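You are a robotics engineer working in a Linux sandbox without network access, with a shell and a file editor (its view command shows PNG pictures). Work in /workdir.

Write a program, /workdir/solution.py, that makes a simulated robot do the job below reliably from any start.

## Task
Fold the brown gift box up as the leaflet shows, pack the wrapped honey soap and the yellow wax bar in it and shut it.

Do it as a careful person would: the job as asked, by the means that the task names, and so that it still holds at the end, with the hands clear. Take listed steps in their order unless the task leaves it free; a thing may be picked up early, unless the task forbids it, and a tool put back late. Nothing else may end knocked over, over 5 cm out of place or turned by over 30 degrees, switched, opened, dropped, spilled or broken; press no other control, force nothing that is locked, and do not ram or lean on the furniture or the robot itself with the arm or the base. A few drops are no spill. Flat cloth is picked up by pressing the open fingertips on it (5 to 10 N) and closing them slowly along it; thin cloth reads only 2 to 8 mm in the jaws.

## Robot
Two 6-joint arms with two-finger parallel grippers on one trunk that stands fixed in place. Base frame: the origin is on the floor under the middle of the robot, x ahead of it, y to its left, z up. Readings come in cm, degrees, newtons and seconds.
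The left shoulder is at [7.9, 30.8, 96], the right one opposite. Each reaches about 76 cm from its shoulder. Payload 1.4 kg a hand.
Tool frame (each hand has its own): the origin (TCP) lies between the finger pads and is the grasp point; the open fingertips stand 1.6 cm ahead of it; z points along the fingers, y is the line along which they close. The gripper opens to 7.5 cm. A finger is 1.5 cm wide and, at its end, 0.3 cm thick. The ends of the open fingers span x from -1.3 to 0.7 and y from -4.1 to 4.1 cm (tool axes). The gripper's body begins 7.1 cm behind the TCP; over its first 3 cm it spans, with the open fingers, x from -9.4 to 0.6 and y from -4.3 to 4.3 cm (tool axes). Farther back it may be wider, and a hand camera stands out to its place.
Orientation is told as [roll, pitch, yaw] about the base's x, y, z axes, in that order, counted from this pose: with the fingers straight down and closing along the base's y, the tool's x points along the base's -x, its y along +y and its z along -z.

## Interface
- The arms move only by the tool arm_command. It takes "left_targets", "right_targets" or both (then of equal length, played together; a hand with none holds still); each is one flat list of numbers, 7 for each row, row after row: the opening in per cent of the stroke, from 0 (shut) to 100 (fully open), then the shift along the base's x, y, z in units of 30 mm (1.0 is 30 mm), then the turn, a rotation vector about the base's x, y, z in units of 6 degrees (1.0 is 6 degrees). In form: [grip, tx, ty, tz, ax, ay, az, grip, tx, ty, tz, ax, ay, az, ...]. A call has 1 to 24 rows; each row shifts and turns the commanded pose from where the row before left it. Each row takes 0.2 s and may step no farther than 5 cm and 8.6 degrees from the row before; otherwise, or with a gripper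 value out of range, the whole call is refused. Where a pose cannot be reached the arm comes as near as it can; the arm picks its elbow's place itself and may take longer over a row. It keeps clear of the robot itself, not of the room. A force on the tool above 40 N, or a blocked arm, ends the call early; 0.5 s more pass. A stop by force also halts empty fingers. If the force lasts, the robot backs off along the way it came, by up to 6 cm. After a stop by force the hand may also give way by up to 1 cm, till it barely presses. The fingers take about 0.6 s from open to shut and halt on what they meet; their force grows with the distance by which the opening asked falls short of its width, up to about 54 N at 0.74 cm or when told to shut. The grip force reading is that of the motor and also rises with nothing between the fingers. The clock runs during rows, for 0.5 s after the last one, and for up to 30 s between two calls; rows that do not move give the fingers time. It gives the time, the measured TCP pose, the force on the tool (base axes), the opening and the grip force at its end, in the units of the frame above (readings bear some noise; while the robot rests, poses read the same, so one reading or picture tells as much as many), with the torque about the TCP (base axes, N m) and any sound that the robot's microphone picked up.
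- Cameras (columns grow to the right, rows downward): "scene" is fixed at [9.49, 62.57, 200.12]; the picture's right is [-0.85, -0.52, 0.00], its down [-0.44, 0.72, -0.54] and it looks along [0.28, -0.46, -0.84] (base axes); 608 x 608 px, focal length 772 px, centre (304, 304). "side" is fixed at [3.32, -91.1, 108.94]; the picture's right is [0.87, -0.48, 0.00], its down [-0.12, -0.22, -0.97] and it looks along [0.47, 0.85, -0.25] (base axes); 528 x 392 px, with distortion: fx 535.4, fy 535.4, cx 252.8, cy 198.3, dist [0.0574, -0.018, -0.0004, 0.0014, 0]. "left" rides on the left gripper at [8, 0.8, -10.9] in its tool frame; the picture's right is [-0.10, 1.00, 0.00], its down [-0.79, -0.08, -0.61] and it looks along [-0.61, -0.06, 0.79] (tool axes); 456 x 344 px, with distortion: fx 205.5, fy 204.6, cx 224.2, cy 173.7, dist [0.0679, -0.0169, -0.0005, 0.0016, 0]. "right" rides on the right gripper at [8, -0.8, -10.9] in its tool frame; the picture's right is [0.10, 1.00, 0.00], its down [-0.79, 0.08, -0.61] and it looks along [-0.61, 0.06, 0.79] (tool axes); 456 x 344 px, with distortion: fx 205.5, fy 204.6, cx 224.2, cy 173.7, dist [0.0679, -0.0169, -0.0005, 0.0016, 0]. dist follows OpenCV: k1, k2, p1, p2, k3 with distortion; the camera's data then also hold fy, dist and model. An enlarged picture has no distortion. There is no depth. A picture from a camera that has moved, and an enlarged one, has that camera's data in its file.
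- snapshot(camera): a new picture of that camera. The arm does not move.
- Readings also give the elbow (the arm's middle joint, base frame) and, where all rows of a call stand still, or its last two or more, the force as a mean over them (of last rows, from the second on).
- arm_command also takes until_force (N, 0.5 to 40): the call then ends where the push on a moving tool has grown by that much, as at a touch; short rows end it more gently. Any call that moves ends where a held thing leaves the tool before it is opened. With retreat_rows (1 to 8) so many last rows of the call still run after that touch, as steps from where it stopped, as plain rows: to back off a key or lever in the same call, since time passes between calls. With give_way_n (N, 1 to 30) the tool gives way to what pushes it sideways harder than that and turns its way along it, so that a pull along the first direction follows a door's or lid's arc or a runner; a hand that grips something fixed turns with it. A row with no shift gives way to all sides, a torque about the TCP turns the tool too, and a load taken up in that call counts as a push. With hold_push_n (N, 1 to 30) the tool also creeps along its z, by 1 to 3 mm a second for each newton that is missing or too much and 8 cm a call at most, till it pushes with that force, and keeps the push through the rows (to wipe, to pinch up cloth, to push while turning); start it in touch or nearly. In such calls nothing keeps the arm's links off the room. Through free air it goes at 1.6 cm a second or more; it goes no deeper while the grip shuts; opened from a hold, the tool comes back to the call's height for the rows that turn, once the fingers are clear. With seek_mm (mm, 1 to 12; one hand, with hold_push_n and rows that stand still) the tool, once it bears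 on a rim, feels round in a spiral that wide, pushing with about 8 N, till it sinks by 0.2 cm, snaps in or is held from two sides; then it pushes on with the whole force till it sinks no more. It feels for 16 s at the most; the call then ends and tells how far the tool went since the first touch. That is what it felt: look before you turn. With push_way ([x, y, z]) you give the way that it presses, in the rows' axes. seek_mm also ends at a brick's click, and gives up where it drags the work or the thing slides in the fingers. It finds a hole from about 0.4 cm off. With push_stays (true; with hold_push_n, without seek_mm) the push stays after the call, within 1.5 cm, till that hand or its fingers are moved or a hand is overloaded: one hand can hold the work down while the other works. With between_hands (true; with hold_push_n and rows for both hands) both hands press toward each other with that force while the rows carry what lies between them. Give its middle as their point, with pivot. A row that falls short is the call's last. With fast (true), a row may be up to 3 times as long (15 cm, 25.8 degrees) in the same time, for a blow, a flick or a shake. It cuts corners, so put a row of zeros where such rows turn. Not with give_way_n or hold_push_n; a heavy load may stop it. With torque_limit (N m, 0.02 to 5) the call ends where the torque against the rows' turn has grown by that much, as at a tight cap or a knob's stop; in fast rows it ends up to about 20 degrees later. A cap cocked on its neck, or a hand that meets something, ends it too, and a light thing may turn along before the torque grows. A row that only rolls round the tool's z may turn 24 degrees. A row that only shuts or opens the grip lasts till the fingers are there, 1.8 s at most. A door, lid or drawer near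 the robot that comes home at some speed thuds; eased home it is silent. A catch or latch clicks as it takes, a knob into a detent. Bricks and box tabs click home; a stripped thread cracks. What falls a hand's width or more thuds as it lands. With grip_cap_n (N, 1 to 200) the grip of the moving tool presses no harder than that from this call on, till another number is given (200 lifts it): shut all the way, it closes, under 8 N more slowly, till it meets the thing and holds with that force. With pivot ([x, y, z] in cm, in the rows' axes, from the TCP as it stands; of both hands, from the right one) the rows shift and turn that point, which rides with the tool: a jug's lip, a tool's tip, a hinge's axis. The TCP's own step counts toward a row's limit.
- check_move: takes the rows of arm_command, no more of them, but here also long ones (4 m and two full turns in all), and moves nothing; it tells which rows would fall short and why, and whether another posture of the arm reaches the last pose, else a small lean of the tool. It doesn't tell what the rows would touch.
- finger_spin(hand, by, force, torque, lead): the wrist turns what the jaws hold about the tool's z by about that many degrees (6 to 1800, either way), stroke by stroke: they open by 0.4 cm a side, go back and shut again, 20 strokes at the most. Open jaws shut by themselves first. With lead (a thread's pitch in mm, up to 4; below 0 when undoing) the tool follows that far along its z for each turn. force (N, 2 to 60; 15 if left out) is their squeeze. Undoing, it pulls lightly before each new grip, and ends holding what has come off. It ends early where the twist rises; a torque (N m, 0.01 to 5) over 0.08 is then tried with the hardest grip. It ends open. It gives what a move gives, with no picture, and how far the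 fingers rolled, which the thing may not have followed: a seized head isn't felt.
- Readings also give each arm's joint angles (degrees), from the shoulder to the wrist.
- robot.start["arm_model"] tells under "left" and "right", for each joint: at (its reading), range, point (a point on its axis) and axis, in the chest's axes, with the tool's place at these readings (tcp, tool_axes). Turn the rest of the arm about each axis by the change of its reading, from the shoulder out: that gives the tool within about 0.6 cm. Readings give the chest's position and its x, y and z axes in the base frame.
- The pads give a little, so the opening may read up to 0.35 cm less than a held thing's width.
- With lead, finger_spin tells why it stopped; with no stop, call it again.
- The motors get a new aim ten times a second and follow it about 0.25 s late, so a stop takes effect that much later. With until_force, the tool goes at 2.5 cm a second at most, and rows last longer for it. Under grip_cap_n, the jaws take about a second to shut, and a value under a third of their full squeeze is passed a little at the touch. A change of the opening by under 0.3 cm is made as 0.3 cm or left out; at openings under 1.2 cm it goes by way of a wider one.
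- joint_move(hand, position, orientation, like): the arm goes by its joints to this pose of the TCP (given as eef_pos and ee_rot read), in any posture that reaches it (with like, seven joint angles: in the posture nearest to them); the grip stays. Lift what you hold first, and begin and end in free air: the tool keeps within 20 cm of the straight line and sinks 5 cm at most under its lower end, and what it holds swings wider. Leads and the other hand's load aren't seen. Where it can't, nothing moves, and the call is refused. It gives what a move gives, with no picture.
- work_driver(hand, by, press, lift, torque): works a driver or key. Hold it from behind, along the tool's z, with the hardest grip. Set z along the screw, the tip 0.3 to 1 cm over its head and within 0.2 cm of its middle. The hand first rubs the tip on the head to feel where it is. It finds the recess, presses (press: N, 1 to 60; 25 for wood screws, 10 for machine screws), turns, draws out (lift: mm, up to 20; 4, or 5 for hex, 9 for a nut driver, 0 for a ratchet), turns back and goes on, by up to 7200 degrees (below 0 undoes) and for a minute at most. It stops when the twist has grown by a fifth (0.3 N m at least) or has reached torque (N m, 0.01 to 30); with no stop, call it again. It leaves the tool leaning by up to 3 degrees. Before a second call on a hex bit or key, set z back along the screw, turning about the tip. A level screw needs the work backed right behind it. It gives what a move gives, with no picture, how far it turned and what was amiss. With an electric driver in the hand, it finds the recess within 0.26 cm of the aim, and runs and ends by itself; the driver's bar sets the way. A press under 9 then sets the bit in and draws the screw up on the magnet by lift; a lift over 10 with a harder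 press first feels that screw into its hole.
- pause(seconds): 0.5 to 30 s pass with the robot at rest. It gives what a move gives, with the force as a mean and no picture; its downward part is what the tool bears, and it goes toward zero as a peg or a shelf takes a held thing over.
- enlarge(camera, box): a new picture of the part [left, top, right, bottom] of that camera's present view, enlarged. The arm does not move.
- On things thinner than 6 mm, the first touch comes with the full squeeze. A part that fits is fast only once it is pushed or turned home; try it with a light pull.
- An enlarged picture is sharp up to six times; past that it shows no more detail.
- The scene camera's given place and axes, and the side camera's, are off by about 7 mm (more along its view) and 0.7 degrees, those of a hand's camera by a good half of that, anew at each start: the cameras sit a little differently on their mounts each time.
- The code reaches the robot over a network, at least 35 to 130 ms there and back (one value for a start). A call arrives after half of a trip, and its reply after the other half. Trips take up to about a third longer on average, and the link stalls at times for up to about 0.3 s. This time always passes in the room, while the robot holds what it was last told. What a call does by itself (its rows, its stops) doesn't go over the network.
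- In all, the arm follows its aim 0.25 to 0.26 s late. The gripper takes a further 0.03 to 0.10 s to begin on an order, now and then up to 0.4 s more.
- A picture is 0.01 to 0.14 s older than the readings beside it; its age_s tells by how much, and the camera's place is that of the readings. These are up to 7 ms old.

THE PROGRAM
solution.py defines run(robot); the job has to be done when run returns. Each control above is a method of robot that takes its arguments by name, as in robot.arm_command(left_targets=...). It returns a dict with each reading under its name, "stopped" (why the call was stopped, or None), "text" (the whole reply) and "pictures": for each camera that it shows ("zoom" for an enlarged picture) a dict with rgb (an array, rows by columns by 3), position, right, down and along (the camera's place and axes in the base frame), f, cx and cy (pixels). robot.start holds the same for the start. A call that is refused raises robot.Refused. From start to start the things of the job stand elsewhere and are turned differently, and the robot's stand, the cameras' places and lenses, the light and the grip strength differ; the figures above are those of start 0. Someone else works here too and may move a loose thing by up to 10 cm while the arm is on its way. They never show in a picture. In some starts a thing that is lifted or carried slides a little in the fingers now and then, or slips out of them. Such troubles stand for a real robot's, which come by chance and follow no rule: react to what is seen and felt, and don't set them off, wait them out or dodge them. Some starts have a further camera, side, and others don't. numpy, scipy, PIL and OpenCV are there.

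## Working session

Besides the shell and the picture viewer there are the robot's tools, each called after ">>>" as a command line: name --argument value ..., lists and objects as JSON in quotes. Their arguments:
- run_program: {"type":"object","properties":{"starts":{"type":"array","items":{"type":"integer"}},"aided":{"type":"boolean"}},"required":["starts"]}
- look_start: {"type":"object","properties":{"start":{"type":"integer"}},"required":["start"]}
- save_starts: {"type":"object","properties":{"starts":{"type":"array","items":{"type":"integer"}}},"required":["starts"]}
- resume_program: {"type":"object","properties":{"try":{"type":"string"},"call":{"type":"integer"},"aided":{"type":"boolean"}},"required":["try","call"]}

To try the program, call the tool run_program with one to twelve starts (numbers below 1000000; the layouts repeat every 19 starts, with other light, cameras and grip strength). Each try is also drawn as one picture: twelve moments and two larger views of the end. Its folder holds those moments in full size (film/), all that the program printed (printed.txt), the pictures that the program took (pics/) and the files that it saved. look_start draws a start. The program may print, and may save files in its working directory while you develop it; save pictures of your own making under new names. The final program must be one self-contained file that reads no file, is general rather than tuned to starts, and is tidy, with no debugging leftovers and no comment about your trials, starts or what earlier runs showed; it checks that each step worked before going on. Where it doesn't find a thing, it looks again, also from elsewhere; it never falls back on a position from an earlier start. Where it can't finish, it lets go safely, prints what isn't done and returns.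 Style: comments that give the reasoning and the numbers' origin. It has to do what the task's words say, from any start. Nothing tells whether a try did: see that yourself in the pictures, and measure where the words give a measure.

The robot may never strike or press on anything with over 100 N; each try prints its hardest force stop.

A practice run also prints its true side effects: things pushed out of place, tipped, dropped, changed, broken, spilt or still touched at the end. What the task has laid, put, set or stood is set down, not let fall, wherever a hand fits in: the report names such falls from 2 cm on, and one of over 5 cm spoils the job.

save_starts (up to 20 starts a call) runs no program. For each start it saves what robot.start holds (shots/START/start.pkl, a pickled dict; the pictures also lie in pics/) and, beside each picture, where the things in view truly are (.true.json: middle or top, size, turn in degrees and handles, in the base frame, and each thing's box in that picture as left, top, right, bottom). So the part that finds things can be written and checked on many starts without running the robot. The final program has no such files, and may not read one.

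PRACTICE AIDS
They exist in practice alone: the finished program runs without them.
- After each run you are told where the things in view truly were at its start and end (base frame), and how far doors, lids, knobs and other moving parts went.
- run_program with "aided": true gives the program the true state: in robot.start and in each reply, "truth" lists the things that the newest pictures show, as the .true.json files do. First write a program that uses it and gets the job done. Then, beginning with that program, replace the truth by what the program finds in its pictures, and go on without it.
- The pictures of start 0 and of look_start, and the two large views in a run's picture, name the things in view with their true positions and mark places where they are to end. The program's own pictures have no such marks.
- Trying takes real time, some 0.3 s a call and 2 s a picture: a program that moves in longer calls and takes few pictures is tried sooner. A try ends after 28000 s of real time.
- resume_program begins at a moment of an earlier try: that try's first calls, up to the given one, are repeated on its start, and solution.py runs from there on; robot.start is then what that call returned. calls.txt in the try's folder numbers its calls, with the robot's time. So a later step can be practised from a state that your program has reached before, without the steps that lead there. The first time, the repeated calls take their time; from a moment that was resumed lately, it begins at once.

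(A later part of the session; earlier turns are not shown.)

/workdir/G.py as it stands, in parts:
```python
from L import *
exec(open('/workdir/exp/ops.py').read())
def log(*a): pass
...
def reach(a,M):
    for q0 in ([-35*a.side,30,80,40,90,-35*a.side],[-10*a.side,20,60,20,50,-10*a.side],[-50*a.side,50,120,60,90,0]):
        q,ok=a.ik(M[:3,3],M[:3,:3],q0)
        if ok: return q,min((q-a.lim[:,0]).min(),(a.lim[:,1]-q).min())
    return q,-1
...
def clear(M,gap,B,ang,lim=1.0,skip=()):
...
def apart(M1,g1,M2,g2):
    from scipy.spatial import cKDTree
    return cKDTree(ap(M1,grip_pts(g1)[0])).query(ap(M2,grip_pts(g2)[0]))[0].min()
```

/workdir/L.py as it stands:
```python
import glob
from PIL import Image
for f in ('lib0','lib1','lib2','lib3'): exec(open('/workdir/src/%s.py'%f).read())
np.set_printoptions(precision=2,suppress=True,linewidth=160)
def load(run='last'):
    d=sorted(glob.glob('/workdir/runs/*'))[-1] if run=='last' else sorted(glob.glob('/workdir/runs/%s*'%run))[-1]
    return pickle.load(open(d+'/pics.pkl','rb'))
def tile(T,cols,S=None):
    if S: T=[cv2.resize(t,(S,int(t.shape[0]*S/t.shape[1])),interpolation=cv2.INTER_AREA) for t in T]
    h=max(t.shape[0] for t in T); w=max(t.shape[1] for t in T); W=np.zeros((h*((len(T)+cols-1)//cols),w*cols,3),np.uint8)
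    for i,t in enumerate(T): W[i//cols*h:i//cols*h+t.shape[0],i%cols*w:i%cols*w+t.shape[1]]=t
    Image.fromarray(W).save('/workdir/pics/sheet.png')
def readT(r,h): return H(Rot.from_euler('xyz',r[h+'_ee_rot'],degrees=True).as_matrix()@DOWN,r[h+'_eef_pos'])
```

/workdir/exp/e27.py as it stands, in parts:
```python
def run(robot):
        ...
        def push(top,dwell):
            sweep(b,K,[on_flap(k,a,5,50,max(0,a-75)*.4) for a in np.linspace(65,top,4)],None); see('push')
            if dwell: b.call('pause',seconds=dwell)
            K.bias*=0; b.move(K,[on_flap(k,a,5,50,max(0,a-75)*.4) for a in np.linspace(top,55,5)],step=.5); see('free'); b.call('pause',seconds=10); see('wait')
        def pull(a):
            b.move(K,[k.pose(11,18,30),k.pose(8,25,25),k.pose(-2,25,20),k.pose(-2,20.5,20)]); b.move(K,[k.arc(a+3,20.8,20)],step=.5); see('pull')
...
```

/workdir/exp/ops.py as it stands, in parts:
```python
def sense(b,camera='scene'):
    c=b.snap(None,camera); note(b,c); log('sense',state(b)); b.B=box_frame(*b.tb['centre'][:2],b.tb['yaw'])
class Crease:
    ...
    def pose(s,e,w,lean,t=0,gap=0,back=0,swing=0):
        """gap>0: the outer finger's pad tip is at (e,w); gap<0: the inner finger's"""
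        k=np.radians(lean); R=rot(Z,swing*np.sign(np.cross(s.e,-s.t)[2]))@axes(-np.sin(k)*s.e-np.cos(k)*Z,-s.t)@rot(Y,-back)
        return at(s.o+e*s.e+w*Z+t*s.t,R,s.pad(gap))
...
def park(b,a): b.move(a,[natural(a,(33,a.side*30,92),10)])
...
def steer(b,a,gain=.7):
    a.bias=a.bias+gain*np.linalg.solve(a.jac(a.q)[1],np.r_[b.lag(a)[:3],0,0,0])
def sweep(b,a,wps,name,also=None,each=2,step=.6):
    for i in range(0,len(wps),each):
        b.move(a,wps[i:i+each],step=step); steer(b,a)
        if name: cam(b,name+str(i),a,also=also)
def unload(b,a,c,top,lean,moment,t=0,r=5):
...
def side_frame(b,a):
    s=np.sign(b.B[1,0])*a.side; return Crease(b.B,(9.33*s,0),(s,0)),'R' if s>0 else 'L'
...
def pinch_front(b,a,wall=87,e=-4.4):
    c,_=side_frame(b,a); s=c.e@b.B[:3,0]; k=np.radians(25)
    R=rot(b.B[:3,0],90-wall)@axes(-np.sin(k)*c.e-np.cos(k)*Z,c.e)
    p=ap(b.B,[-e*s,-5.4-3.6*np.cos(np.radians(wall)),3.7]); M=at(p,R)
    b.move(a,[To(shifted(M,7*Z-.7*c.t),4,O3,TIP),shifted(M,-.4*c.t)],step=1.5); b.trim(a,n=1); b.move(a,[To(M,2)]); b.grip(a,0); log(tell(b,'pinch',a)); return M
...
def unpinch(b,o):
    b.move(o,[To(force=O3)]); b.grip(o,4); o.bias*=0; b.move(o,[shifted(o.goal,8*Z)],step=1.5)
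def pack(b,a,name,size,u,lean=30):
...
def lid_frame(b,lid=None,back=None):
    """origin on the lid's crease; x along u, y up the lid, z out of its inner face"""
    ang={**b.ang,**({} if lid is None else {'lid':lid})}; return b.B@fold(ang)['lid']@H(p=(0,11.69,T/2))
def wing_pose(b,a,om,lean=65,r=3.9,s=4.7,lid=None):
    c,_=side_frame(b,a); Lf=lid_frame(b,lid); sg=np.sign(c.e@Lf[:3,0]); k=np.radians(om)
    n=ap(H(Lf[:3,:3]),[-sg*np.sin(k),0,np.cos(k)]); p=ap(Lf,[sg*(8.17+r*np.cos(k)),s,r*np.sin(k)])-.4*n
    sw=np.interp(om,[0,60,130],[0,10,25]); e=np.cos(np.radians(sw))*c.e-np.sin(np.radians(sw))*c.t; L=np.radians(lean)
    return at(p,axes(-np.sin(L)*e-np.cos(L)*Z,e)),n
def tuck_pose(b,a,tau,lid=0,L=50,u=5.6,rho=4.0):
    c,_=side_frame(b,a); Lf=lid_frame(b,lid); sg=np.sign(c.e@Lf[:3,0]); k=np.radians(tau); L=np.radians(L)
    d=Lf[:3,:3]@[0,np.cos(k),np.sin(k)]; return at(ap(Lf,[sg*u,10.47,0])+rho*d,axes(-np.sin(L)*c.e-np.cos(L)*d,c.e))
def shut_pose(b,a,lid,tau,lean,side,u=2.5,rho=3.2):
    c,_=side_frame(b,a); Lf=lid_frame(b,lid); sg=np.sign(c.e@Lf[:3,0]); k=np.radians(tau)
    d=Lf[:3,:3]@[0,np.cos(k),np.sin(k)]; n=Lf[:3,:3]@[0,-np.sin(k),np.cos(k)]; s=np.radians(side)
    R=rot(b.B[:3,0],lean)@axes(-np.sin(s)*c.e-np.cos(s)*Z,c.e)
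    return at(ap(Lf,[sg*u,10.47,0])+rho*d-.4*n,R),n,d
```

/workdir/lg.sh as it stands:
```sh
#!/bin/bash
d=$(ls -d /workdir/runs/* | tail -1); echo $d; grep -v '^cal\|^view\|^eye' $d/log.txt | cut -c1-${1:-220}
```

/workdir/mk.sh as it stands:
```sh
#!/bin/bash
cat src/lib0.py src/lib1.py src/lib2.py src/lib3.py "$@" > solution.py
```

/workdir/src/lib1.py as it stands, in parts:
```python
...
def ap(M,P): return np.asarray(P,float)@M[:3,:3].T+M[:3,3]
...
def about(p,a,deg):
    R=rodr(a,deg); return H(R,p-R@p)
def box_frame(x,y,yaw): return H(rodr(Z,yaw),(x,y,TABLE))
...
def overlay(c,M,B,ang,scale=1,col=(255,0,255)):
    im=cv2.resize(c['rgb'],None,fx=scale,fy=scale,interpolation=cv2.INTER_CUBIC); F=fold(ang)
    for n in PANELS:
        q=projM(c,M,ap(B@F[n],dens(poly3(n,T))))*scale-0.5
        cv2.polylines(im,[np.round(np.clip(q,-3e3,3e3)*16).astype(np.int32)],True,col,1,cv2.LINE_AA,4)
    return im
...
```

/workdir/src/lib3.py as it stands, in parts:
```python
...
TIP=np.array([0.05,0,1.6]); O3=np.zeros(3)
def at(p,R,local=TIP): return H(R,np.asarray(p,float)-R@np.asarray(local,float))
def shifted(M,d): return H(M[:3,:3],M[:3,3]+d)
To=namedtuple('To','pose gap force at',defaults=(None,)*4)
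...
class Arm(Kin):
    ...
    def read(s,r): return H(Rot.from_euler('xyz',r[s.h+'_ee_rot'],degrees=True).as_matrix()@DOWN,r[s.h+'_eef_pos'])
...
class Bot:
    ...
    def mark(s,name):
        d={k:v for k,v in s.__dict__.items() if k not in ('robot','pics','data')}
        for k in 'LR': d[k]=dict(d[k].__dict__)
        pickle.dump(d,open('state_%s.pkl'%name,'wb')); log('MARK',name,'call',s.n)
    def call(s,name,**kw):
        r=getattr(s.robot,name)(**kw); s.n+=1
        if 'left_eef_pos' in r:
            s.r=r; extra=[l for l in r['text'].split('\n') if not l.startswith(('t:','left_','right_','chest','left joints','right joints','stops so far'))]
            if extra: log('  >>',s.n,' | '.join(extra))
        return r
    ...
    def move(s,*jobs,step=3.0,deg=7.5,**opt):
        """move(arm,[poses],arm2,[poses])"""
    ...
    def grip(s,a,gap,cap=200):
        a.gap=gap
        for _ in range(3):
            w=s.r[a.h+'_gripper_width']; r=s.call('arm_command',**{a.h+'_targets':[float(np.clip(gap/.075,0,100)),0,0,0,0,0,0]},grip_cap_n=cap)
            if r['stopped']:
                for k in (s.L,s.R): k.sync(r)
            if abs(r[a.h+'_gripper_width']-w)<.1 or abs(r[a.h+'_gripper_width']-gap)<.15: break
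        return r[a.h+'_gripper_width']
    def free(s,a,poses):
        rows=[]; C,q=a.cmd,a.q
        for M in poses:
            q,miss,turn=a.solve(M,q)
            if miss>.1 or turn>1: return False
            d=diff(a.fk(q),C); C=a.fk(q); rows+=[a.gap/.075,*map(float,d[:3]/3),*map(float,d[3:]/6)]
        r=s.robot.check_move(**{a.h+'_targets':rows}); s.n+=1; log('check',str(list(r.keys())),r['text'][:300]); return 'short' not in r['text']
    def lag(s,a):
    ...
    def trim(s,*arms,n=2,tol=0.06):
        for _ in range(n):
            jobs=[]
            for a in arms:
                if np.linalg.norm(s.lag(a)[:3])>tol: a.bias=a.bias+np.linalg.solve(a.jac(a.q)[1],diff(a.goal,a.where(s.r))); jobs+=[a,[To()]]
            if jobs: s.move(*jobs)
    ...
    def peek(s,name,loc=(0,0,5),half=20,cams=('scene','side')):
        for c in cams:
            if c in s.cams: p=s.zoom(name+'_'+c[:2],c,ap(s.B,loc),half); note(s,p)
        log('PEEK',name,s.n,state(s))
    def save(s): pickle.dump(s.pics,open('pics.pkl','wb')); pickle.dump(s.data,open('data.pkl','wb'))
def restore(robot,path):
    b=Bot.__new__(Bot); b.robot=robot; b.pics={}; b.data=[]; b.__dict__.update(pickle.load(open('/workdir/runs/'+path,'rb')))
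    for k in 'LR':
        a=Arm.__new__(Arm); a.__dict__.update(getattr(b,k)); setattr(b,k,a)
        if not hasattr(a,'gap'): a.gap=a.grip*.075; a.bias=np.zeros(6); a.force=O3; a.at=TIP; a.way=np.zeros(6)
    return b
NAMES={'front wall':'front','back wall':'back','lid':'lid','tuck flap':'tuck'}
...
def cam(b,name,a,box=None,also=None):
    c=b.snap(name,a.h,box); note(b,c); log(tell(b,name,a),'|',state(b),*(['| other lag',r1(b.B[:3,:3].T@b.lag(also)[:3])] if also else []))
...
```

```bash
cd /workdir; python3 - <<'E'
s=open('exp/ops.py').read()
s=s.replace("def wing_pose(b,a,om,lean=65,","def wing_pose(b,a,om,lean=72,").replace("[0,10,25])","[0,10,30])").replace("L=50,u=5.6,rho=4.0","L=45,u=5.2,rho=4.2")
s+='''def backstop_pose(b,a,d=0,u=1.5):
    c,_=side_frame(b,a); return c.pose(u-9.33,5.2,60,6.45+d,swing=15)
def wing(b,a,top=168):
    P=lambda om,f=0,**k:(lambda M,n:To(M,0,f*n,TIP))(*wing_pose(b,a,om,**k)); c,_=side_frame(b,a)
    M=wing_pose(b,a,-25)[0]; b.move(a,[To(shifted(M,8*c.e+4*Z),0,O3,TIP),shifted(M,4*c.e),M],step=2)
    sweep(b,a,[P(k,4.5 if k<50 else 3.3) for k in (0,20,45,70,95,120,145,top)],'wing'+a.h[0],step=.8)
    b.call('pause',seconds=20); a.bias*=0
    b.move(a,[P(k,f) for k,f in ((150,2.5),(130,1.6),(110,.8),(90,0),(65,0))],step=.8); b.move(a,[shifted(a.goal,6*c.e+3*Z)]); cam(b,'wset'+a.h[0],a)
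def tuck(b,a,top=116,pull=-30):
    c,_=side_frame(b,a); t0,l0=b.ang['tuck'],b.ang['lid']; M=tuck_pose(b,a,t0,l0)
    b.move(a,[To(shifted(M,-7*M[:3,2]+3*c.e),4,O3,TIP),shifted(M,-4*M[:3,2]),M],step=2); b.trim(a,n=1); b.grip(a,0,30); cam(b,'tpinch',a)
    for k in (.33,.66,1): b.move(a,[tuck_pose(b,a,t0+(top-t0)*j,l0+(pull-l0)*j) for j in (k-.22,k-.11,k)],step=1,deg=5); cam(b,'tuck%.1f'%k,a)
    b.call('pause',seconds=20)
    b.move(a,[tuck_pose(b,a,top*k,pull*j) for k,j in ((.9,.85),(.75,.7),(.6,.55))],step=1,deg=5); b.grip(a,3); a.bias*=0
    b.move(a,[shifted(a.goal,-5*a.goal[:3,2]),shifted(a.goal,-5*a.goal[:3,2]+6*c.e)],step=1.5); cam(b,'tset',a)
def shut(b,a,o):
    c,_=side_frame(b,o); M=backstop_pose(b,o,2)
    b.move(o,[To(shifted(M,14*c.e+8*Z),0,O3,TIP),shifted(M,8*c.e+2*Z),M],step=2); b.move(o,[backstop_pose(b,o,0)],step=.6); b.trim(o,n=1); cam(b,'stop',o)
    t0,l0=b.ang['tuck'],b.ang['lid']
    def P(lid,tau,fn,ft,off=0):
        M,n,d=shut_pose(b,a,lid,tau,30,25,u=-1.5); return To(shifted(M,-off*n),0,fn*n+ft*d,TIP)
    b.move(a,[P(l0,t0,0,0,7),P(l0,t0,0,0,1.2)],step=2); b.trim(a,n=1)
    sweep(b,a,[P(l0,t0+10,1.5,-.5),P(l0+4,95,4,0),P(l0+12,108,5.5,.7),P(15,110,6,1.5),P(30,110,6,2),P(45,110,6,2),P(55,110,6,2),P(62,110,6,2),P(66,106,5,2),P(69,102,4,2)],'shut',o,each=1)
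    a.bias*=0; b.move(a,[P(69,102,0,0,.3),P(69,102,0,0,1.5)],step=.6); cam(b,'in',a)
    def Q(lid,f,off=0):
        Lf=lid_frame(b,lid); return To(at(ap(Lf,[0,9,-.3-off]),a.goal[:3,:3]),0,f*Lf[:3,2])
    b.move(a,[shifted(a.goal,6*Z),Q(66,0,2.5)],step=1.5); sweep(b,a,[Q(69,3),Q(78,5),Q(85,5),Q(91,7)],'press',o)
    b.call('pause',seconds=25); a.bias*=0; b.move(a,[Q(88,0),Q(80,0,3)],step=.6); cam(b,'done',a)
    b.move(o,[M,shifted(M,8*c.e+2*Z),shifted(M,14*c.e+8*Z)],step=2)
'''
open('exp/ops.py','w').write(s)
E
cat > a6.py <<'E'
from G import *
class Bb: pass
b=Bb(); 
base=dict(front=88,back=87.5,lid=0,tuck=15,**{k+s:v for s in 'LR' for k,v in dict(fear=90,bear=90,outer=90,top=83,inner=97).items()})
for cx in (38,):
  b.B=box_frame(cx,0,-90); b.ang=dict(base); print('cx',cx)
  for om in (-25,0,45,90,130,168):
    M,n=wing_pose(b,AL,om); q,m=reach(AL,M); print(' wing',om,q.round(),round(m),clear(M,0,b.B,{**base,'wingL':max(om,0)},1.2))
  for tau,lid in ((15,0),(60,-13),(90,-22),(116,-30),(70,-17)):
    M=tuck_pose(b,AL,tau,lid); q,m=reach(AL,M); print(' tuck',tau,q.round(),round(m),clear(M,.28,b.B,{**base,'wingL':93,'wingR':93,'tuck':tau,'lid':lid},.7,('tuck',)))
  K=backstop_pose(b,AR); print('stop',reach(AR,K),clear(K,0,b.B,{**base,'wingL':90,'wingR':90,'tuck':70,'lid':-17},1))
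  for lid,tau,lean in ((-17,68,30),(10,105,30),(35,110,30),(62,110,30),(69,102,30)):
    M,n,d=shut_pose(b,AL,lid,tau,lean,25,-1.5); q,m=reach(AL,M); print(' shut',lid,tau,q.round(),round(m),clear(M,0,b.B,{**base,'wingL':90,'wingR':90,'tuck':tau,'lid':lid},.7),apart(M,0,K,0))
E
python3 a6.py
```

```text
cx 38
 wing -25 [  4.  38. 102.  30.  18. -79.] 16 ['wingL/finger 1.0']
 wing 0 [  3.  35. 106.  30.  18. -81.] 16 ['wingL/tip -0.1', 'wingL/finger -0.0']
 wing 45 [  5.  24. 129.  -6.  22. -54.] 20 ['wingL/tip -0.1', 'wingL/finger 0.2']
 wing 90 [ 12.  19. 144. -41.  35. -27.] 31 ['wingL/tip -0.0', 'wingL/finger 0.7']
 wing 130 [ 21.  20. 149. -56.  53. -14.] 26 ['wingL/tip 0.0', 'wingL/finger 0.9']
 wing 168 [ 22.  23. 143. -54.  54. -13.] 32 ['lid/tip 0.7', 'lid/finger 1.1', 'tuck/finger 1.1', 'wingL/tip -0.1', 'wingL/finger 0.4']
 tuck 15 [ 24.  14. 101.  34.  54. -61.] 52 []
 tuck 60 [ 30.   2. 134. -13.  68. -68.] 41 []
 tuck 90 [ 33.  12. 149. -54.  76. -77.] 26 []
 tuck 116 [ 33.  36. 152. -88.  78. -86.] -1 ['wingL/finger -0.0']
 tuck 70 [ 31.   3. 139. -24.  71. -70.] 36 []
stop (array([ 17.38,  45.93, 112.75, -21.51,  42.98,  51.74]), np.float64(40.98020304650249)) ['back/tip -0.1', 'back/finger -0.1', 'lid/tip 0.4', 'lid/finger -0.1', 'lid/body 0.1', 'bearR/finger 0.7', 'outerR/finger 0.6', 'outerR/body 0.8', 'topR/finger 0.3', 'topR/body 0.9', 'innerR/finger 0.5', 'wingR/finger 0.1', 'wingR/body -0.1']
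 shut -17 68 [ 43.  22.  96.  24.  90. -54.] 64 ['tuck/tip -0.1', 'tuck/finger 0.1'] 7.381311782436566
 shut 10 105 [ 49.  15. 111.  15.  94. -49.] 64 ['tuck/tip -0.1'] 6.313232740805
 shut 35 110 [ 54.  14. 120.   8.  96. -46.] 55 ['tuck/tip -0.1'] 4.992450392846693
 shut 62 110 [ 56.  18. 128.  -3.  98. -43.] 47 ['tuck/tip -0.1', 'tuck/finger 0.4'] 3.751488446140912
 shut 69 102 [ 57.  19. 129.  -6.  99. -42.] 46 ['tuck/tip -0.1', 'tuck/finger 0.5'] 3.7094452445495874
```

```bash
cd /workdir; sed -i 's/6.45+d,swing=15/6.4+d,swing=-18/; s/L=45,u=5.2,rho=4.2/L=42,u=4.8,rho=4.3/; s/top=116,pull=-30/top=116,pull=-33/' exp/ops.py; python3 a6.py | grep "tuck \|stop"
cat > exp/e34.py <<'E'
def run(robot):
    b=restore(robot,'057_start15/state_tray.pkl')
    try:
        pack(b,b.R,'yellow wax bar',(8.6,3.6,1.7),3.4); park(b,b.R); pack(b,b.L,'wrapped honey soap',(7.8,5.1,2.1),-3); park(b,b.L); sense(b); b.mark('packed')
        for a,o in ((b.R,b.L),(b.L,b.R)):
            pinch_front(b,o); b.move(o,[To(force=-12*Z)]); sense(b,o.h); wing(b,a)
            if a is b.L: b.mark('wings'); tuck(b,a)
            park(b,a); unpinch(b,o); park(b,o); sense(b)
        b.peek('flaps'); b.mark('flaps'); shut(b,b.L,b.R); park(b,b.L); park(b,b.R); b.call('pause',seconds=20); b.peek('end')
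    finally: b.save()
E
./mk.sh exp/ops.py exp/e34.py
```

```text
 tuck 15 [ 26.  15.  98.  36.  58. -60.] 52 []
 tuck 60 [ 32.   2. 133. -11.  73. -67.] 42 []
 tuck 90 [ 35.  11. 149. -52.  81. -76.] 26 []
 tuck 116 [ 36.  36. 151. -88.  84. -86.] -1 ['wingL/finger 0.1']
 tuck 70 [ 33.   3. 138. -22.  76. -69.] 37 []
stop (array([17.37, 69.01, 57.51, 54.58, 30.  , -1.26]), np.float64(28.002203142321378)) ['back/finger 0.2', 'back/tip -0.0', 'lid/finger 0.1', 'lid/body -0.1', 'lid/tip 0.4', 'wingR/body 0.5']
```

>>> resume_program --try "057_start15" --call 309 --aided true

```text
start 15: the program crashed; ended at 601 s after 4 calls; force stops 0; side effects: none; picture: runs/058_start15/film.png
truly, at the start (base frame, cm): brown gift box middle [33.4, -0.6, 74.1], turned -14.0 degrees; wrapped honey soap middle [45.7, 46.3, 75.0], turned 114.0 degrees; brown gift box inside top [33.5, -0.2, 74.3], turned -14.0 degrees; yellow wax bar middle [31.9, -22.1, 74.8], turned -24.0 degrees; brown gift box front wall middle [31.4, -8.9, 74.1], turned to 0.0 degrees (shut 90.0, open 0.0); brown gift box right front ear middle [42.5, -11.4, 74.1], turned to -0.0 degrees (shut 90.0, open 0.0); brown gift box left front ear middle [20.3, -6.1, 74.1], turned to -0.0 degrees (shut 90.0, open 0.0); brown gift box tuck flap middle [39.2, 23.7, 74.1], turned to -0.0 degrees (shut 90.0, open 0.0); brown gift box left lid wing middle [27.1, 18.3, 74.1], turned to 0.0 degrees (shut 90.0, open 0.0); brown gift box lid middle [37.3, 15.9, 74.1], turned to -0.0 degrees (shut 90.0, open 0.0); brown gift box right outer wall middle [45.5, -3.5, 74.1], turned to -0.0 degrees (shut 90.0, open 0.0); brown gift box left outer wall middle [21.2, 2.3, 74.1], turned to -0.0 degrees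 (shut 90.0, open 0.0); brown gift box back wall middle [35.4, 7.7, 74.1], turned to -0.0 degrees (shut 90.0, open 0.0); brown gift box left back ear middle [24.3, 10.2, 74.1], turned to 0.0 degrees (shut 90.0, open 0.0); brown gift box right wall top middle [48.9, -4.3, 74.1], turned to 0.0 degrees (shut 90.0, open 0.0); brown gift box right lid wing middle [47.6, 13.4, 74.1], turned to 0.0 degrees (shut 90.0, open 0.0)
truly, at the end (base frame, cm): brown gift box middle [37.6, 1.8, 74.1], turned -89.0 degrees; wrapped honey soap middle [45.7, 46.3, 75.0], turned 114.0 degrees; brown gift box inside top [38.0, 1.8, 74.3], turned -89.0 degrees; yellow wax bar middle [28.2, -22.7, 74.8], turned -35.0 degrees; brown gift box left lid wing middle [43.1, 12.4, 85.7], turned to 0.3 degrees (shut 90.0, open 0.0); brown gift box left wall top middle [37.5, 10.8, 80.5], turned to 82.6 degrees (shut 90.0, open 0.0); brown gift box right lid wing middle [43.3, -8.7, 85.7], turned to 1.3 degrees (shut 90.0, open 0.0); brown gift box left front ear middle [34.4, 10.8, 77.2], turned to 89.5 degrees (shut 90.0, open 0.0); brown gift box left outer wall middle [37.5, 11.1, 77.3], turned to 89.6 degrees (shut 90.0, open 0.0); brown gift box left inner wall middle [37.5, 10.4, 77.4], turned to 96.7 degrees (shut 90.0, open 0.0); brown gift box right wall top middle [37.7, -7.2, 80.5], turned to 82.6 degrees (shut 90.0, open 0.0); brown gift box left back ear middle [40.5, 10.8, 77.2], turned to 89.5 degrees (shut 90.0, open 0.0); brown gift box right outer wall middle [37.7, -7.6, 77.3], turned to 89.6 degrees (shut 90.0, open 0.0); brown gift box right inner wall middle [37.7, -6.9, 77.4], turned to 96.7 degrees (shut 90.0, open 0.0); brown gift box right back ear middle [40.7, -7.2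, 77.2], turned to 89.5 degrees (shut 90.0, open 0.0); brown gift box tuck flap middle [42.8, 1.8, 93.6], turned to 14.8 degrees (shut 90.0, open 0.0)
truly, parts that move: brown gift box front wall turns from 90 (shut) to 0 (open) degrees: 0 at the start, 0 to 90 on the way, 88.9 at the end; brown gift box right front ear turns from 90 (shut) to 0 (open) degrees: -0 at the start, -0 to 89.5 on the way, 89.5 at the end; brown gift box left front ear turns from 90 (shut) to 0 (open) degrees: -0 at the start, -0 to 90 on the way, 89.5 at the end; brown gift box tuck flap turns from 90 (shut) to 0 (open) degrees: -0 at the start, -0 to 16.6 on the way, 14.8 at the end; brown gift box left lid wing turns from 90 (shut) to 0 (open) degrees: 0 at the start, 0 to 0.3 on the way, 0.3 at the end; brown gift box lid turns from 90 (shut) to 0 (open) degrees: -0 at the start, -1.4 to 0.7 on the way, -1.1 at the end; brown gift box right outer wall turns from 90 (shut) to 0 (open) degrees: -0 at the start, -0 to 89.6 on the way, 89.6 at the end; brown gift box left outer wall turns from 90 (shut) to 0 (open) degrees: -0 at the start, -0 to 90.4 on the way, 89.6 at the end
Traceback (most recent call last):
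  File "solution.py", line 575, in run
    pack(b,b.R,'yellow wax bar',(8.6,3.6,1.7),3.4); park(b,b.R); pack(b,b.L,'wrapped honey soap',(7.8,5.1,2.1),-3); park(b,b.L); sense(b); b.mark('packed')
    ~~~~^^^^^^^^^^^^^^^^^^^^^^^^^^^^^^^^^^^^^^^^^^
  File "solution.py", line 521, in pack
    flip,G=keep; log('pick',name,flip)
           ^^^^
UnboundLocalError: cannot access local variable 'keep' where it is not associated with a value
```

```bash
cd /workdir; ./lg.sh 260
```

```text
/workdir/runs/058_start15
check ['stopped', 'text', 'right hand would fall short', 'truth', 'pictures'] right hand would fall short: row 3 (row 3: the arm would meet the robot's body; short by 5.1 cm and 0.0 degrees; no clear posture reaches the last pose from here; it does with the to
check ['stopped', 'text', 'right hand would fall short', 'truth', 'pictures'] right hand would fall short: row 3 (row 3: the arm would meet the robot's body; short by 3.4 cm and 0.0 degrees; no clear posture reaches the last pose from here; it does with the to
check ['stopped', 'text', 'right hand would fall short', 'truth', 'pictures'] right hand would fall short: row 3 (row 3: the arm would meet the robot's body; short by 6.7 cm and 0.0 degrees; no clear posture reaches the last pose from here; it does with the to
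```

```bash
cd /workdir; sed -i 's/5.2,60,6.4+d,swing=-18/5.2,70,6.4+d,swing=-20/; s/    flip,G=keep; log/    if A is None: return\n    flip,G=keep; log/' exp/ops.py; python3 a6.py | grep "stop"; sed -i "s/log('check',str(list(r.keys())),r\['text'\]\[:300\]); //" src/lib3.py; ./mk.sh exp/ops.py exp/e34.py
```

```text
stop (array([ 16.04,  79.22,  43.62,  67.91,  20.37, -11.45]), np.float64(18.3692146632929)) ['back/tip -0.0', 'back/finger 0.3', 'lid/body 0.3', 'lid/tip 0.5', 'lid/finger 0.5', 'wingR/body 0.4']
```

>>> resume_program --try "057_start15" --call 309 --aided true

```text
start 15: the program crashed; ended at 796 s after 99 calls; force stops 0; side effects: none; picture: runs/059_start15/film.png
truly, at the start (base frame, cm): brown gift box middle [33.4, -0.6, 74.1], turned -14.0 degrees; wrapped honey soap middle [45.7, 46.3, 75.0], turned 114.0 degrees; brown gift box inside top [33.5, -0.2, 74.3], turned -14.0 degrees; yellow wax bar middle [31.9, -22.1, 74.8], turned -24.0 degrees; brown gift box front wall middle [31.4, -8.9, 74.1], turned to 0.0 degrees (shut 90.0, open 0.0); brown gift box right front ear middle [42.5, -11.4, 74.1], turned to -0.0 degrees (shut 90.0, open 0.0); brown gift box left front ear middle [20.3, -6.1, 74.1], turned to -0.0 degrees (shut 90.0, open 0.0); brown gift box tuck flap middle [39.2, 23.7, 74.1], turned to -0.0 degrees (shut 90.0, open 0.0); brown gift box left lid wing middle [27.1, 18.3, 74.1], turned to 0.0 degrees (shut 90.0, open 0.0); brown gift box lid middle [37.3, 15.9, 74.1], turned to -0.0 degrees (shut 90.0, open 0.0); brown gift box right outer wall middle [45.5, -3.5, 74.1], turned to -0.0 degrees (shut 90.0, open 0.0); brown gift box left outer wall middle [21.2, 2.3, 74.1], turned to -0.0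 degrees (shut 90.0, open 0.0); brown gift box back wall middle [35.4, 7.7, 74.1], turned to -0.0 degrees (shut 90.0, open 0.0); brown gift box left back ear middle [24.3, 10.2, 74.1], turned to 0.0 degrees (shut 90.0, open 0.0); brown gift box right wall top middle [48.9, -4.3, 74.1], turned to 0.0 degrees (shut 90.0, open 0.0); brown gift box right lid wing middle [47.6, 13.4, 74.1], turned to 0.0 degrees (shut 90.0, open 0.0)
truly, at the end (base frame, cm): brown gift box middle [37.3, 2.3, 74.1], turned -89.0 degrees; wrapped honey soap middle [44.6, 42.9, 75.0], turned 113.0 degrees; brown gift box inside top [37.7, 2.4, 74.3], turned -89.0 degrees; yellow wax bar middle [28.2, -22.7, 74.8], turned -35.0 degrees; brown gift box back wall middle [42.7, 2.5, 77.3], turned to 89.2 degrees (shut 90.0, open 0.0); brown gift box lid middle [43.4, 2.5, 85.7], turned to -6.7 degrees (shut 90.0, open 0.0); brown gift box right inner wall middle [37.4, -6.3, 77.4], turned to 97.0 degrees (shut 90.0, open 0.0); brown gift box right wall top middle [37.4, -6.7, 80.5], turned to 82.3 degrees (shut 90.0, open 0.0); brown gift box right outer wall middle [37.4, -7.0, 77.3], turned to 89.6 degrees (shut 90.0, open 0.0); brown gift box right lid wing middle [42.2, -7.6, 85.9], turned to 38.0 degrees (shut 90.0, open 0.0); brown gift box right front ear middle [34.4, -6.7, 77.2], turned to 89.5 degrees (shut 90.0, open 0.0); brown gift box left back ear middle [40.1, 11.4, 77.2], turned to 89.5 degrees (shut 90.0, open 0.0); brown gift box front wall middle [31.8, 2.2, 77.3], turned to 89.3 degrees (shut 90.0, open 0.0); brown gift box left lid wing middle [41.0, 10.4, 86.0], turned to 95.4 degrees (shut 90.0, open 0.0); brown gift box left inner wall middle [37.1, 11.0, 77.4], turned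 to 96.6 degrees (shut 90.0, open 0.0); brown gift box tuck flap middle [42.2, 2.4, 92.9], turned to 50.7 degrees (shut 90.0, open 0.0)
truly, parts that move: brown gift box front wall turns from 90 (shut) to 0 (open) degrees: 0 at the start, 0 to 90.6 on the way, 89.3 at the end; brown gift box right front ear turns from 90 (shut) to 0 (open) degrees: -0 at the start, -0 to 89.5 on the way, 89.5 at the end; brown gift box left front ear turns from 90 (shut) to 0 (open) degrees: -0 at the start, -0 to 89.5 on the way, 89.5 at the end; brown gift box tuck flap turns from 90 (shut) to 0 (open) degrees: -0 at the start, -0 to 104.5 on the way, 50.7 at the end; brown gift box left lid wing turns from 90 (shut) to 0 (open) degrees: 0 at the start, 0 to 159.2 on the way, 95.4 at the end; brown gift box lid turns from 90 (shut) to 0 (open) degrees: -0 at the start, -18.9 to 2.7 on the way, -6.7 at the end; brown gift box right outer wall turns from 90 (shut) to 0 (open) degrees: -0 at the start, -0 to 89.6 on the way, 89.6 at the end; brown gift box left outer wall turns from 90 (shut) to 0 (open) degrees: -0 at the start, -0 to 89.6 on the way, 89.6 at the end
Traceback (most recent call last):
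  File "solution.py", line 581, in run
    b.peek('flaps'); b.mark('flaps'); shut(b,b.L,b.R); park(b,b.L); park(b,b.R); b.call('pause',seconds=20); b.peek('end')
                                      ~~~~^^^^^^^^^^^
  File "solution.py", line 561, in shut
    b.move(o,[To(shifted(M,14*c.e+8*Z),0,O3,TIP),shifted(M,8*c.e+2*Z),M],step=2); b.move(o,[backstop_pose(b,o,0)],step=.6); b.trim(o,n=1); cam(b,'stop',o)
                                                                                  ~~~~~~^^^^^^^^^^^^^^^^^^^^^^^^^^^^^^^^^^
  File "solution.py", line 243, in move
    P={a:s.plan(a,w,step,deg) for a,w in zip(jobs[::2],jobs[1::2])}; n=max(map(len,P.values()))
         ~~~~~~^^^^^^^^^^^^^^
  File "solution.py", line 233, in plan
    if miss>.4 or turn>40: log('UNREACH',a.h,M[:3,3],q1,miss,turn); raise Unreachable()
                                                                    ^^^^^^^^^^^^^^^^^^^
<run_path>.Unreachable
```

```bash
cd /workdir; ./lg.sh 200
```

```text
/workdir/runs/059_start15
pick wrapped honey soap 0
picked l324 tip -44.9 9.1 2.4 lag 0.5 -0.2 -1.7 (3) F 1 -7 15 w 0.00
over l329 tip -3.0 0.2 8.4 lag 0.0 0.1 0.1 (0) F 1 2 -1 w 0.00 | lid=-1 | box 0.0 0.0 0.0
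put l334 tip -3.1 0.3 0.9 lag 0.1 -0.0 0.1 (0) F -2 -1 1 w 1.19 |  | box 0.0 0.0 0.0
sense  | box 0.0 0.0 0.0
MARK packed call 337
pinch l342 tip -4.4 -5.6 3.6 lag -0.0 0.0 0.1 (0) F 0 -0 -0 w 0.23
sense  | box -0.0 -0.2 0.0 tilt 1
wingr0 r347 tip 11.5 3.6 11.1 lag 0.5 1.1 0.1 (3) F 1 5 -2 w 0.00 | back=91 front=90 lid=2 wingR=16 | box -0.0 0.0 0.0 tilt 3
wingr2 r349 tip 10.3 3.4 11.3 lag -0.4 -1.3 -0.1 (1) F 4 5 0 w 0.00 | wingR=26 | box -0.0 0.0 0.0 tilt 3
wingr4 r351 tip 8.0 4.4 11.8 lag -1.5 -2.3 -0.6 (6) F 6 5 -2 w 0.00 | tuck=13 wingR=50 | box -0.1 0.1 1.0 tilt 3
wingr6 r353 tip 6.6 6.2 11.3 lag -2.1 -1.8 -0.1 (10) F 10 1 5 w 0.00 | front=88 wingR=67 | box -1.1 0.7 5.0
  >> 355 the left forearm leant on something, up to 5 N
wsetr r357 tip 16.0 1.6 13.9 lag 0.2 0.1 -0.0 (0) F -1 1 -2 w 0.00 | front=90 lid=2 wingR=38 | box -0.7 -0.2 0.0 tilt 2
sense  | box -0.7 -0.3 0.0
pinch r368 tip 4.4 -5.6 3.5 lag -0.0 0.0 0.2 (0) F 1 -2 1 w 0.20
sense  | box -0.1 0.0 1.0 tilt 3
wingl0 l373 tip -11.9 3.0 10.8 lag -0.1 1.3 0.3 (3) F -3 4 -1 w 0.00 | lid=2 wingL=25 | box -0.0 -0.1 0.0 tilt 3
wingl2 l375 tip -10.2 3.0 11.2 lag 0.3 -1.3 -0.1 (1) F -4 5 -2 w 0.00 | wingL=38 | box -0.0 -0.1 0.0 tilt 3
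wingl4 l377 tip -6.4 1.7 11.4 lag -0.2 -0.0 -0.3 (1) F -1 0 1 w 0.00 | back=90 front=89 lid=-2 wingL=122 | box 0.1 -0.0 0.0 tilt 2
wingl6 l379 tip -4.9 4.6 11.3 lag 0.5 -0.5 -0.2 (2) F -1 -3 -0 w 0.00 | front=88 lid=-6 wingL=159 | box 0.1 -0.0 0.0 tilt 1
wsetl l383 tip -16.4 2.4 14.3 lag 0.2 0.1 0.1 (1) F 2 -1 -2 w 0.00 | back=89 front=89 lid=-1 wingL=96 | box 0.1 -0.0 0.0 tilt 1
MARK wings call 383
tpinch l388 tip -4.8 5.0 20.8 lag -0.0 0.1 0.3 (1) F -1 -0 0 w 0.23 | lid=-3 | box 0.1 -0.0 0.0 tilt 2
tuck0.3 l390 tip -4.9 4.6 20.0 lag 0.1 0.8 0.2 (2) F -0 0 3 w 0.23 | front=87 tuck=36 | box 0.1 -0.0 0.0
tuck0.7 l392 tip -4.9 5.7 18.4 lag 0.1 0.4 -0.1 (1) F -3 -4 0 w 0.23 | back=86 lid=-11 tuck=71 | box 0.1 -0.0 0.0
tuck1.0 l394 tip -4.6 7.6 16.3 lag -0.2 0.4 -0.7 (2) F -0 -3 6 w 0.23 | back=83 lid=-19 tuck=104 | box 0.3 0.3 -1.0
tset l399 tip -14.4 4.9 21.7 lag 0.3 0.0 -0.1 (1) F 1 1 1 w 3.04 | back=89 front=89 lid=-7 | box 0.3 0.3 -1.0 tilt 2
sense lid=-7 tuck=51 | box 0.3 0.2 -1.0
PEEK flaps 407  | box -0.0 0.0 0.0
MARK flaps call 407
  leans right 9 last 0
UNREACH right [44.31, -0.47, 79.75] [18.08, 105.01, 4.0, 86.0, 4.0, -7.23] 0.67 24.6
```

```bash
cd /workdir; python3 - <<'E'
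from L import *
P=load('059'); T_=[]
for n in ('wingr0','wingr2','wingr4','wingl0','wingl2','wingl4','put','tuck1.0'):
    c=P[n]; ang={}
    for t in c['truth']:
        if t['name'][15:] in NAMES: ang[NAMES[t['name'][15:]]]=t['now']
    base=dict(front=88,back=89,lid=0,tuck=15,**{k+s:v for s in 'LR' for k,v in dict(fear=90,bear=90,outer=90,top=83,inner=97).items()})
    im=overlay(c,c['M'],c['B'],{**base,**ang},1); cv2.putText(im,n,(3,16),0,.55,(255,255,0),2); T_.append(im)
tile(T_,3)
E
```

```text
(no output)
```

View /workdir/pics/sheet.png

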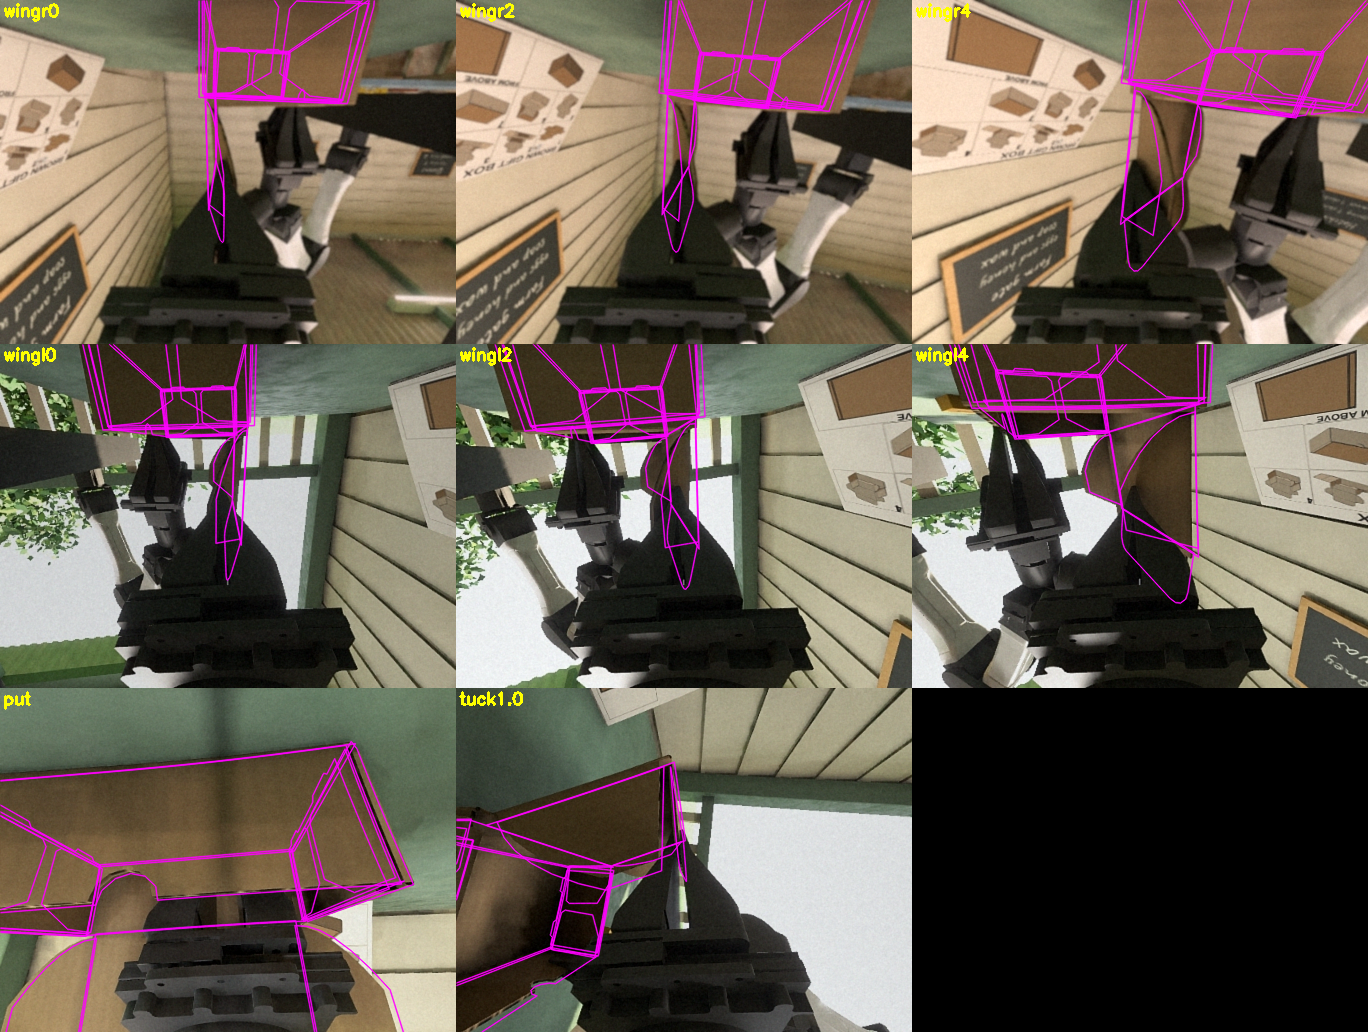

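```bash
cd /workdir; python3 - <<'E'
s=open('exp/ops.py').read()
s=s.replace("5.2,70,6.4+d,swing=-20","5.2,55,6.35+d,swing=-5").replace("def backstop_pose(b,a,d=0,u=1.5)","def backstop_pose(b,a,d=0,u=2)").replace("u=-1.5); return To","u=-2); return To")
s=s.replace("sweep(b,a,[P(k,4.5 if k<50 else 3.3) for k in (0,20,45,70,95,120,145,top)],'wing'+a.h[0],step=.8)","b.trim(a,n=1); sweep(b,a,[P(k,3.5 if k<50 else 3) for k in (5,25,45,65,85,105,125,145,top)],'wing'+a.h[0],each=1,step=.8,gain=.5)")
s=s.replace("def sweep(b,a,wps,name,also=None,each=2,step=.6):","def sweep(b,a,wps,name,also=None,each=2,step=.6,gain=.7):").replace("steer(b,a)\n","steer(b,a,gain)\n")
s=s.replace("top=116,pull=-33","top=88,pull=-6").replace("""    b.call('pause',seconds=20)
    b.move(a,[tuck_pose(b,a,top*k,pull*j) for k,j in ((.9,.85),(.75,.7),(.6,.55))]""","""    b.call('pause',seconds=10)
    b.move(a,[tuck_pose(b,a,top*k,pull*j) for k,j in ((.9,.7),(.75,.3),(.62,0))]""")
s=s.replace("[P(l0,t0+10,1.5,-.5),P(l0+4,95,4,0),","[P(l0,t0+10,1.5,-.7),P(l0+3,75,3.5,-1.2),P(l0+6,95,5,0),")
open('exp/ops.py','w').write(s)
E
python3 a6.py | grep "stop"
cat > exp/e35.py <<'E'
def run(robot):
    b=restore(robot,'059_start15/state_packed.pkl')
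    try:
        for a,o in ((b.R,b.L),(b.L,b.R)):
            M=pinch_front(b,o,89); b.move(o,[To(force=-14*Z),about(ap(M,TIP),b.B[:3,0],-4)@M]); sense(b,o.h); wing(b,a)
            if a is b.L: b.mark('wings'); b.move(o,[M]); tuck(b,a)
            park(b,a); b.move(o,[M]); unpinch(b,o); park(b,o); sense(b)
        b.peek('flaps'); b.mark('flaps'); shut(b,b.L,b.R); park(b,b.L); park(b,b.R); b.call('pause',seconds=20); b.peek('end')
    finally: b.save()
E
./mk.sh exp/ops.py exp/e35.py
```

```text
stop (array([17.04, 54.35, 84.92, 24.16, 36.76, 20.39]), np.float64(34.75551812529203)) ['back/finger -0.0', 'back/tip -0.1', 'lid/tip 0.3', 'lid/finger -0.1', 'lid/body -0.1', 'wingR/finger 0.1', 'wingR/body 0.1']
```

>>> resume_program --try "059_start15" --call 337 --aided true

```text
start 15: the program ran to its end; ended at 885 s after 139 calls; force stops 0; side effects: none; picture: runs/060_start15/film.png
truly, at the start (base frame, cm): brown gift box middle [33.4, -0.6, 74.1], turned -14.0 degrees; wrapped honey soap middle [45.7, 46.3, 75.0], turned 114.0 degrees; brown gift box inside top [33.5, -0.2, 74.3], turned -14.0 degrees; yellow wax bar middle [31.9, -22.1, 74.8], turned -24.0 degrees; brown gift box front wall middle [31.4, -8.9, 74.1], turned to 0.0 degrees (shut 90.0, open 0.0); brown gift box right front ear middle [42.5, -11.4, 74.1], turned to -0.0 degrees (shut 90.0, open 0.0); brown gift box left front ear middle [20.3, -6.1, 74.1], turned to -0.0 degrees (shut 90.0, open 0.0); brown gift box tuck flap middle [39.2, 23.7, 74.1], turned to -0.0 degrees (shut 90.0, open 0.0); brown gift box left lid wing middle [27.1, 18.3, 74.1], turned to 0.0 degrees (shut 90.0, open 0.0); brown gift box lid middle [37.3, 15.9, 74.1], turned to -0.0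 degrees (shut 90.0, open 0.0); brown gift box right outer wall middle [45.5, -3.5, 74.1], turned to -0.0 degrees (shut 90.0, open 0.0); brown gift box left outer wall middle [21.2, 2.3, 74.1], turned to -0.0 degrees (shut 90.0, open 0.0); brown gift box back wall middle [35.4, 7.7, 74.1], turned to -0.0 degrees (shut 90.0, open 0.0); brown gift box left back ear middle [24.3, 10.2, 74.1], turned to 0.0 degrees (shut 90.0, open 0.0); brown gift box right wall top middle [48.9, -4.3, 74.1], turned to 0.0 degrees (shut 90.0, open 0.0); brown gift box right lid wing middle [47.6, 13.4, 74.1], turned to 0.0 degrees (shut 90.0, open 0.0)
truly, at the end (base frame, cm): brown gift box middle [39.1, 2.0, 74.1], turned -101.0 degrees; wrapped honey soap middle [44.6, 42.9, 75.0], turned 113.0 degrees; yellow wax bar middle [28.2, -22.7, 74.8], turned -35.0 degrees; brown gift box left wall top middle [40.8, 10.9, 80.5], turned to 82.7 degrees (shut 90.0, open 0.0); brown gift box left lid wing middle [40.2, 9.8, 81.7], turned to 99.7 degrees (shut 90.0, open 0.0); brown gift box left front ear middle [37.8, 11.4, 77.1], turned to 89.5 degrees (shut 90.0, open 0.0); brown gift box left outer wall middle [40.8, 11.2, 77.3], turned to 89.6 degrees (shut 90.0, open 0.0); brown gift box left inner wall middle [40.7, 10.5, 77.4], turned to 96.6 degrees (shut 90.0, open 0.0); brown gift box right wall top middle [37.4, -6.8, 80.5], turned to 82.2 degrees (shut 90.0, open 0.0); brown gift box right lid wing middle [37.3, -5.6, 81.7], turned to 99.9 degrees (shut 90.0, open 0.0); brown gift box left back ear middle [43.7, 10.3, 77.1], turned to 89.5 degrees (shut 90.0, open 0.0); brown gift box tuck flap middle [33.2, 3.1, 86.1], turned to 46.3 degrees (shut 90.0, open 0.0); brown gift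 box right outer wall middle [37.3, -7.2, 77.3], turned to 89.6 degrees (shut 90.0, open 0.0); brown gift box lid middle [40.1, 1.8, 83.5], turned to 52.8 degrees (shut 90.0, open 0.0); brown gift box front wall middle [33.8, 3.0, 77.3], turned to 90.8 degrees (shut 90.0, open 0.0); brown gift box back wall middle [44.3, 1.0, 77.3], turned to 91.1 degrees (shut 90.0, open 0.0)
truly, parts that move: brown gift box front wall turns from 90 (shut) to 0 (open) degrees: 0 at the start, 0 to 91.3 on the way, 90.8 at the end; brown gift box right front ear turns from 90 (shut) to 0 (open) degrees: -0 at the start, -0 to 89.5 on the way, 89.5 at the end; brown gift box left front ear turns from 90 (shut) to 0 (open) degrees: -0 at the start, -0 to 89.5 on the way, 89.5 at the end; brown gift box tuck flap turns from 90 (shut) to 0 (open) degrees: -0 at the start, -0 to 79.8 on the way, 46.3 at the end; brown gift box left lid wing turns from 90 (shut) to 0 (open) degrees: 0 at the start, 0 to 167 on the way, 99.7 at the end; brown gift box lid turns from 90 (shut) to 0 (open) degrees: -0 at the start, -4.2 to 85.3 on the way, 52.8 at the end; brown gift box right outer wall turns from 90 (shut) to 0 (open) degrees: -0 at the start, -0 to 89.6 on the way, 89.6 at the end; brown gift box left outer wall turns from 90 (shut) to 0 (open) degrees: -0 at the start, -0 to 89.6 on the way, 89.6 at the end
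```

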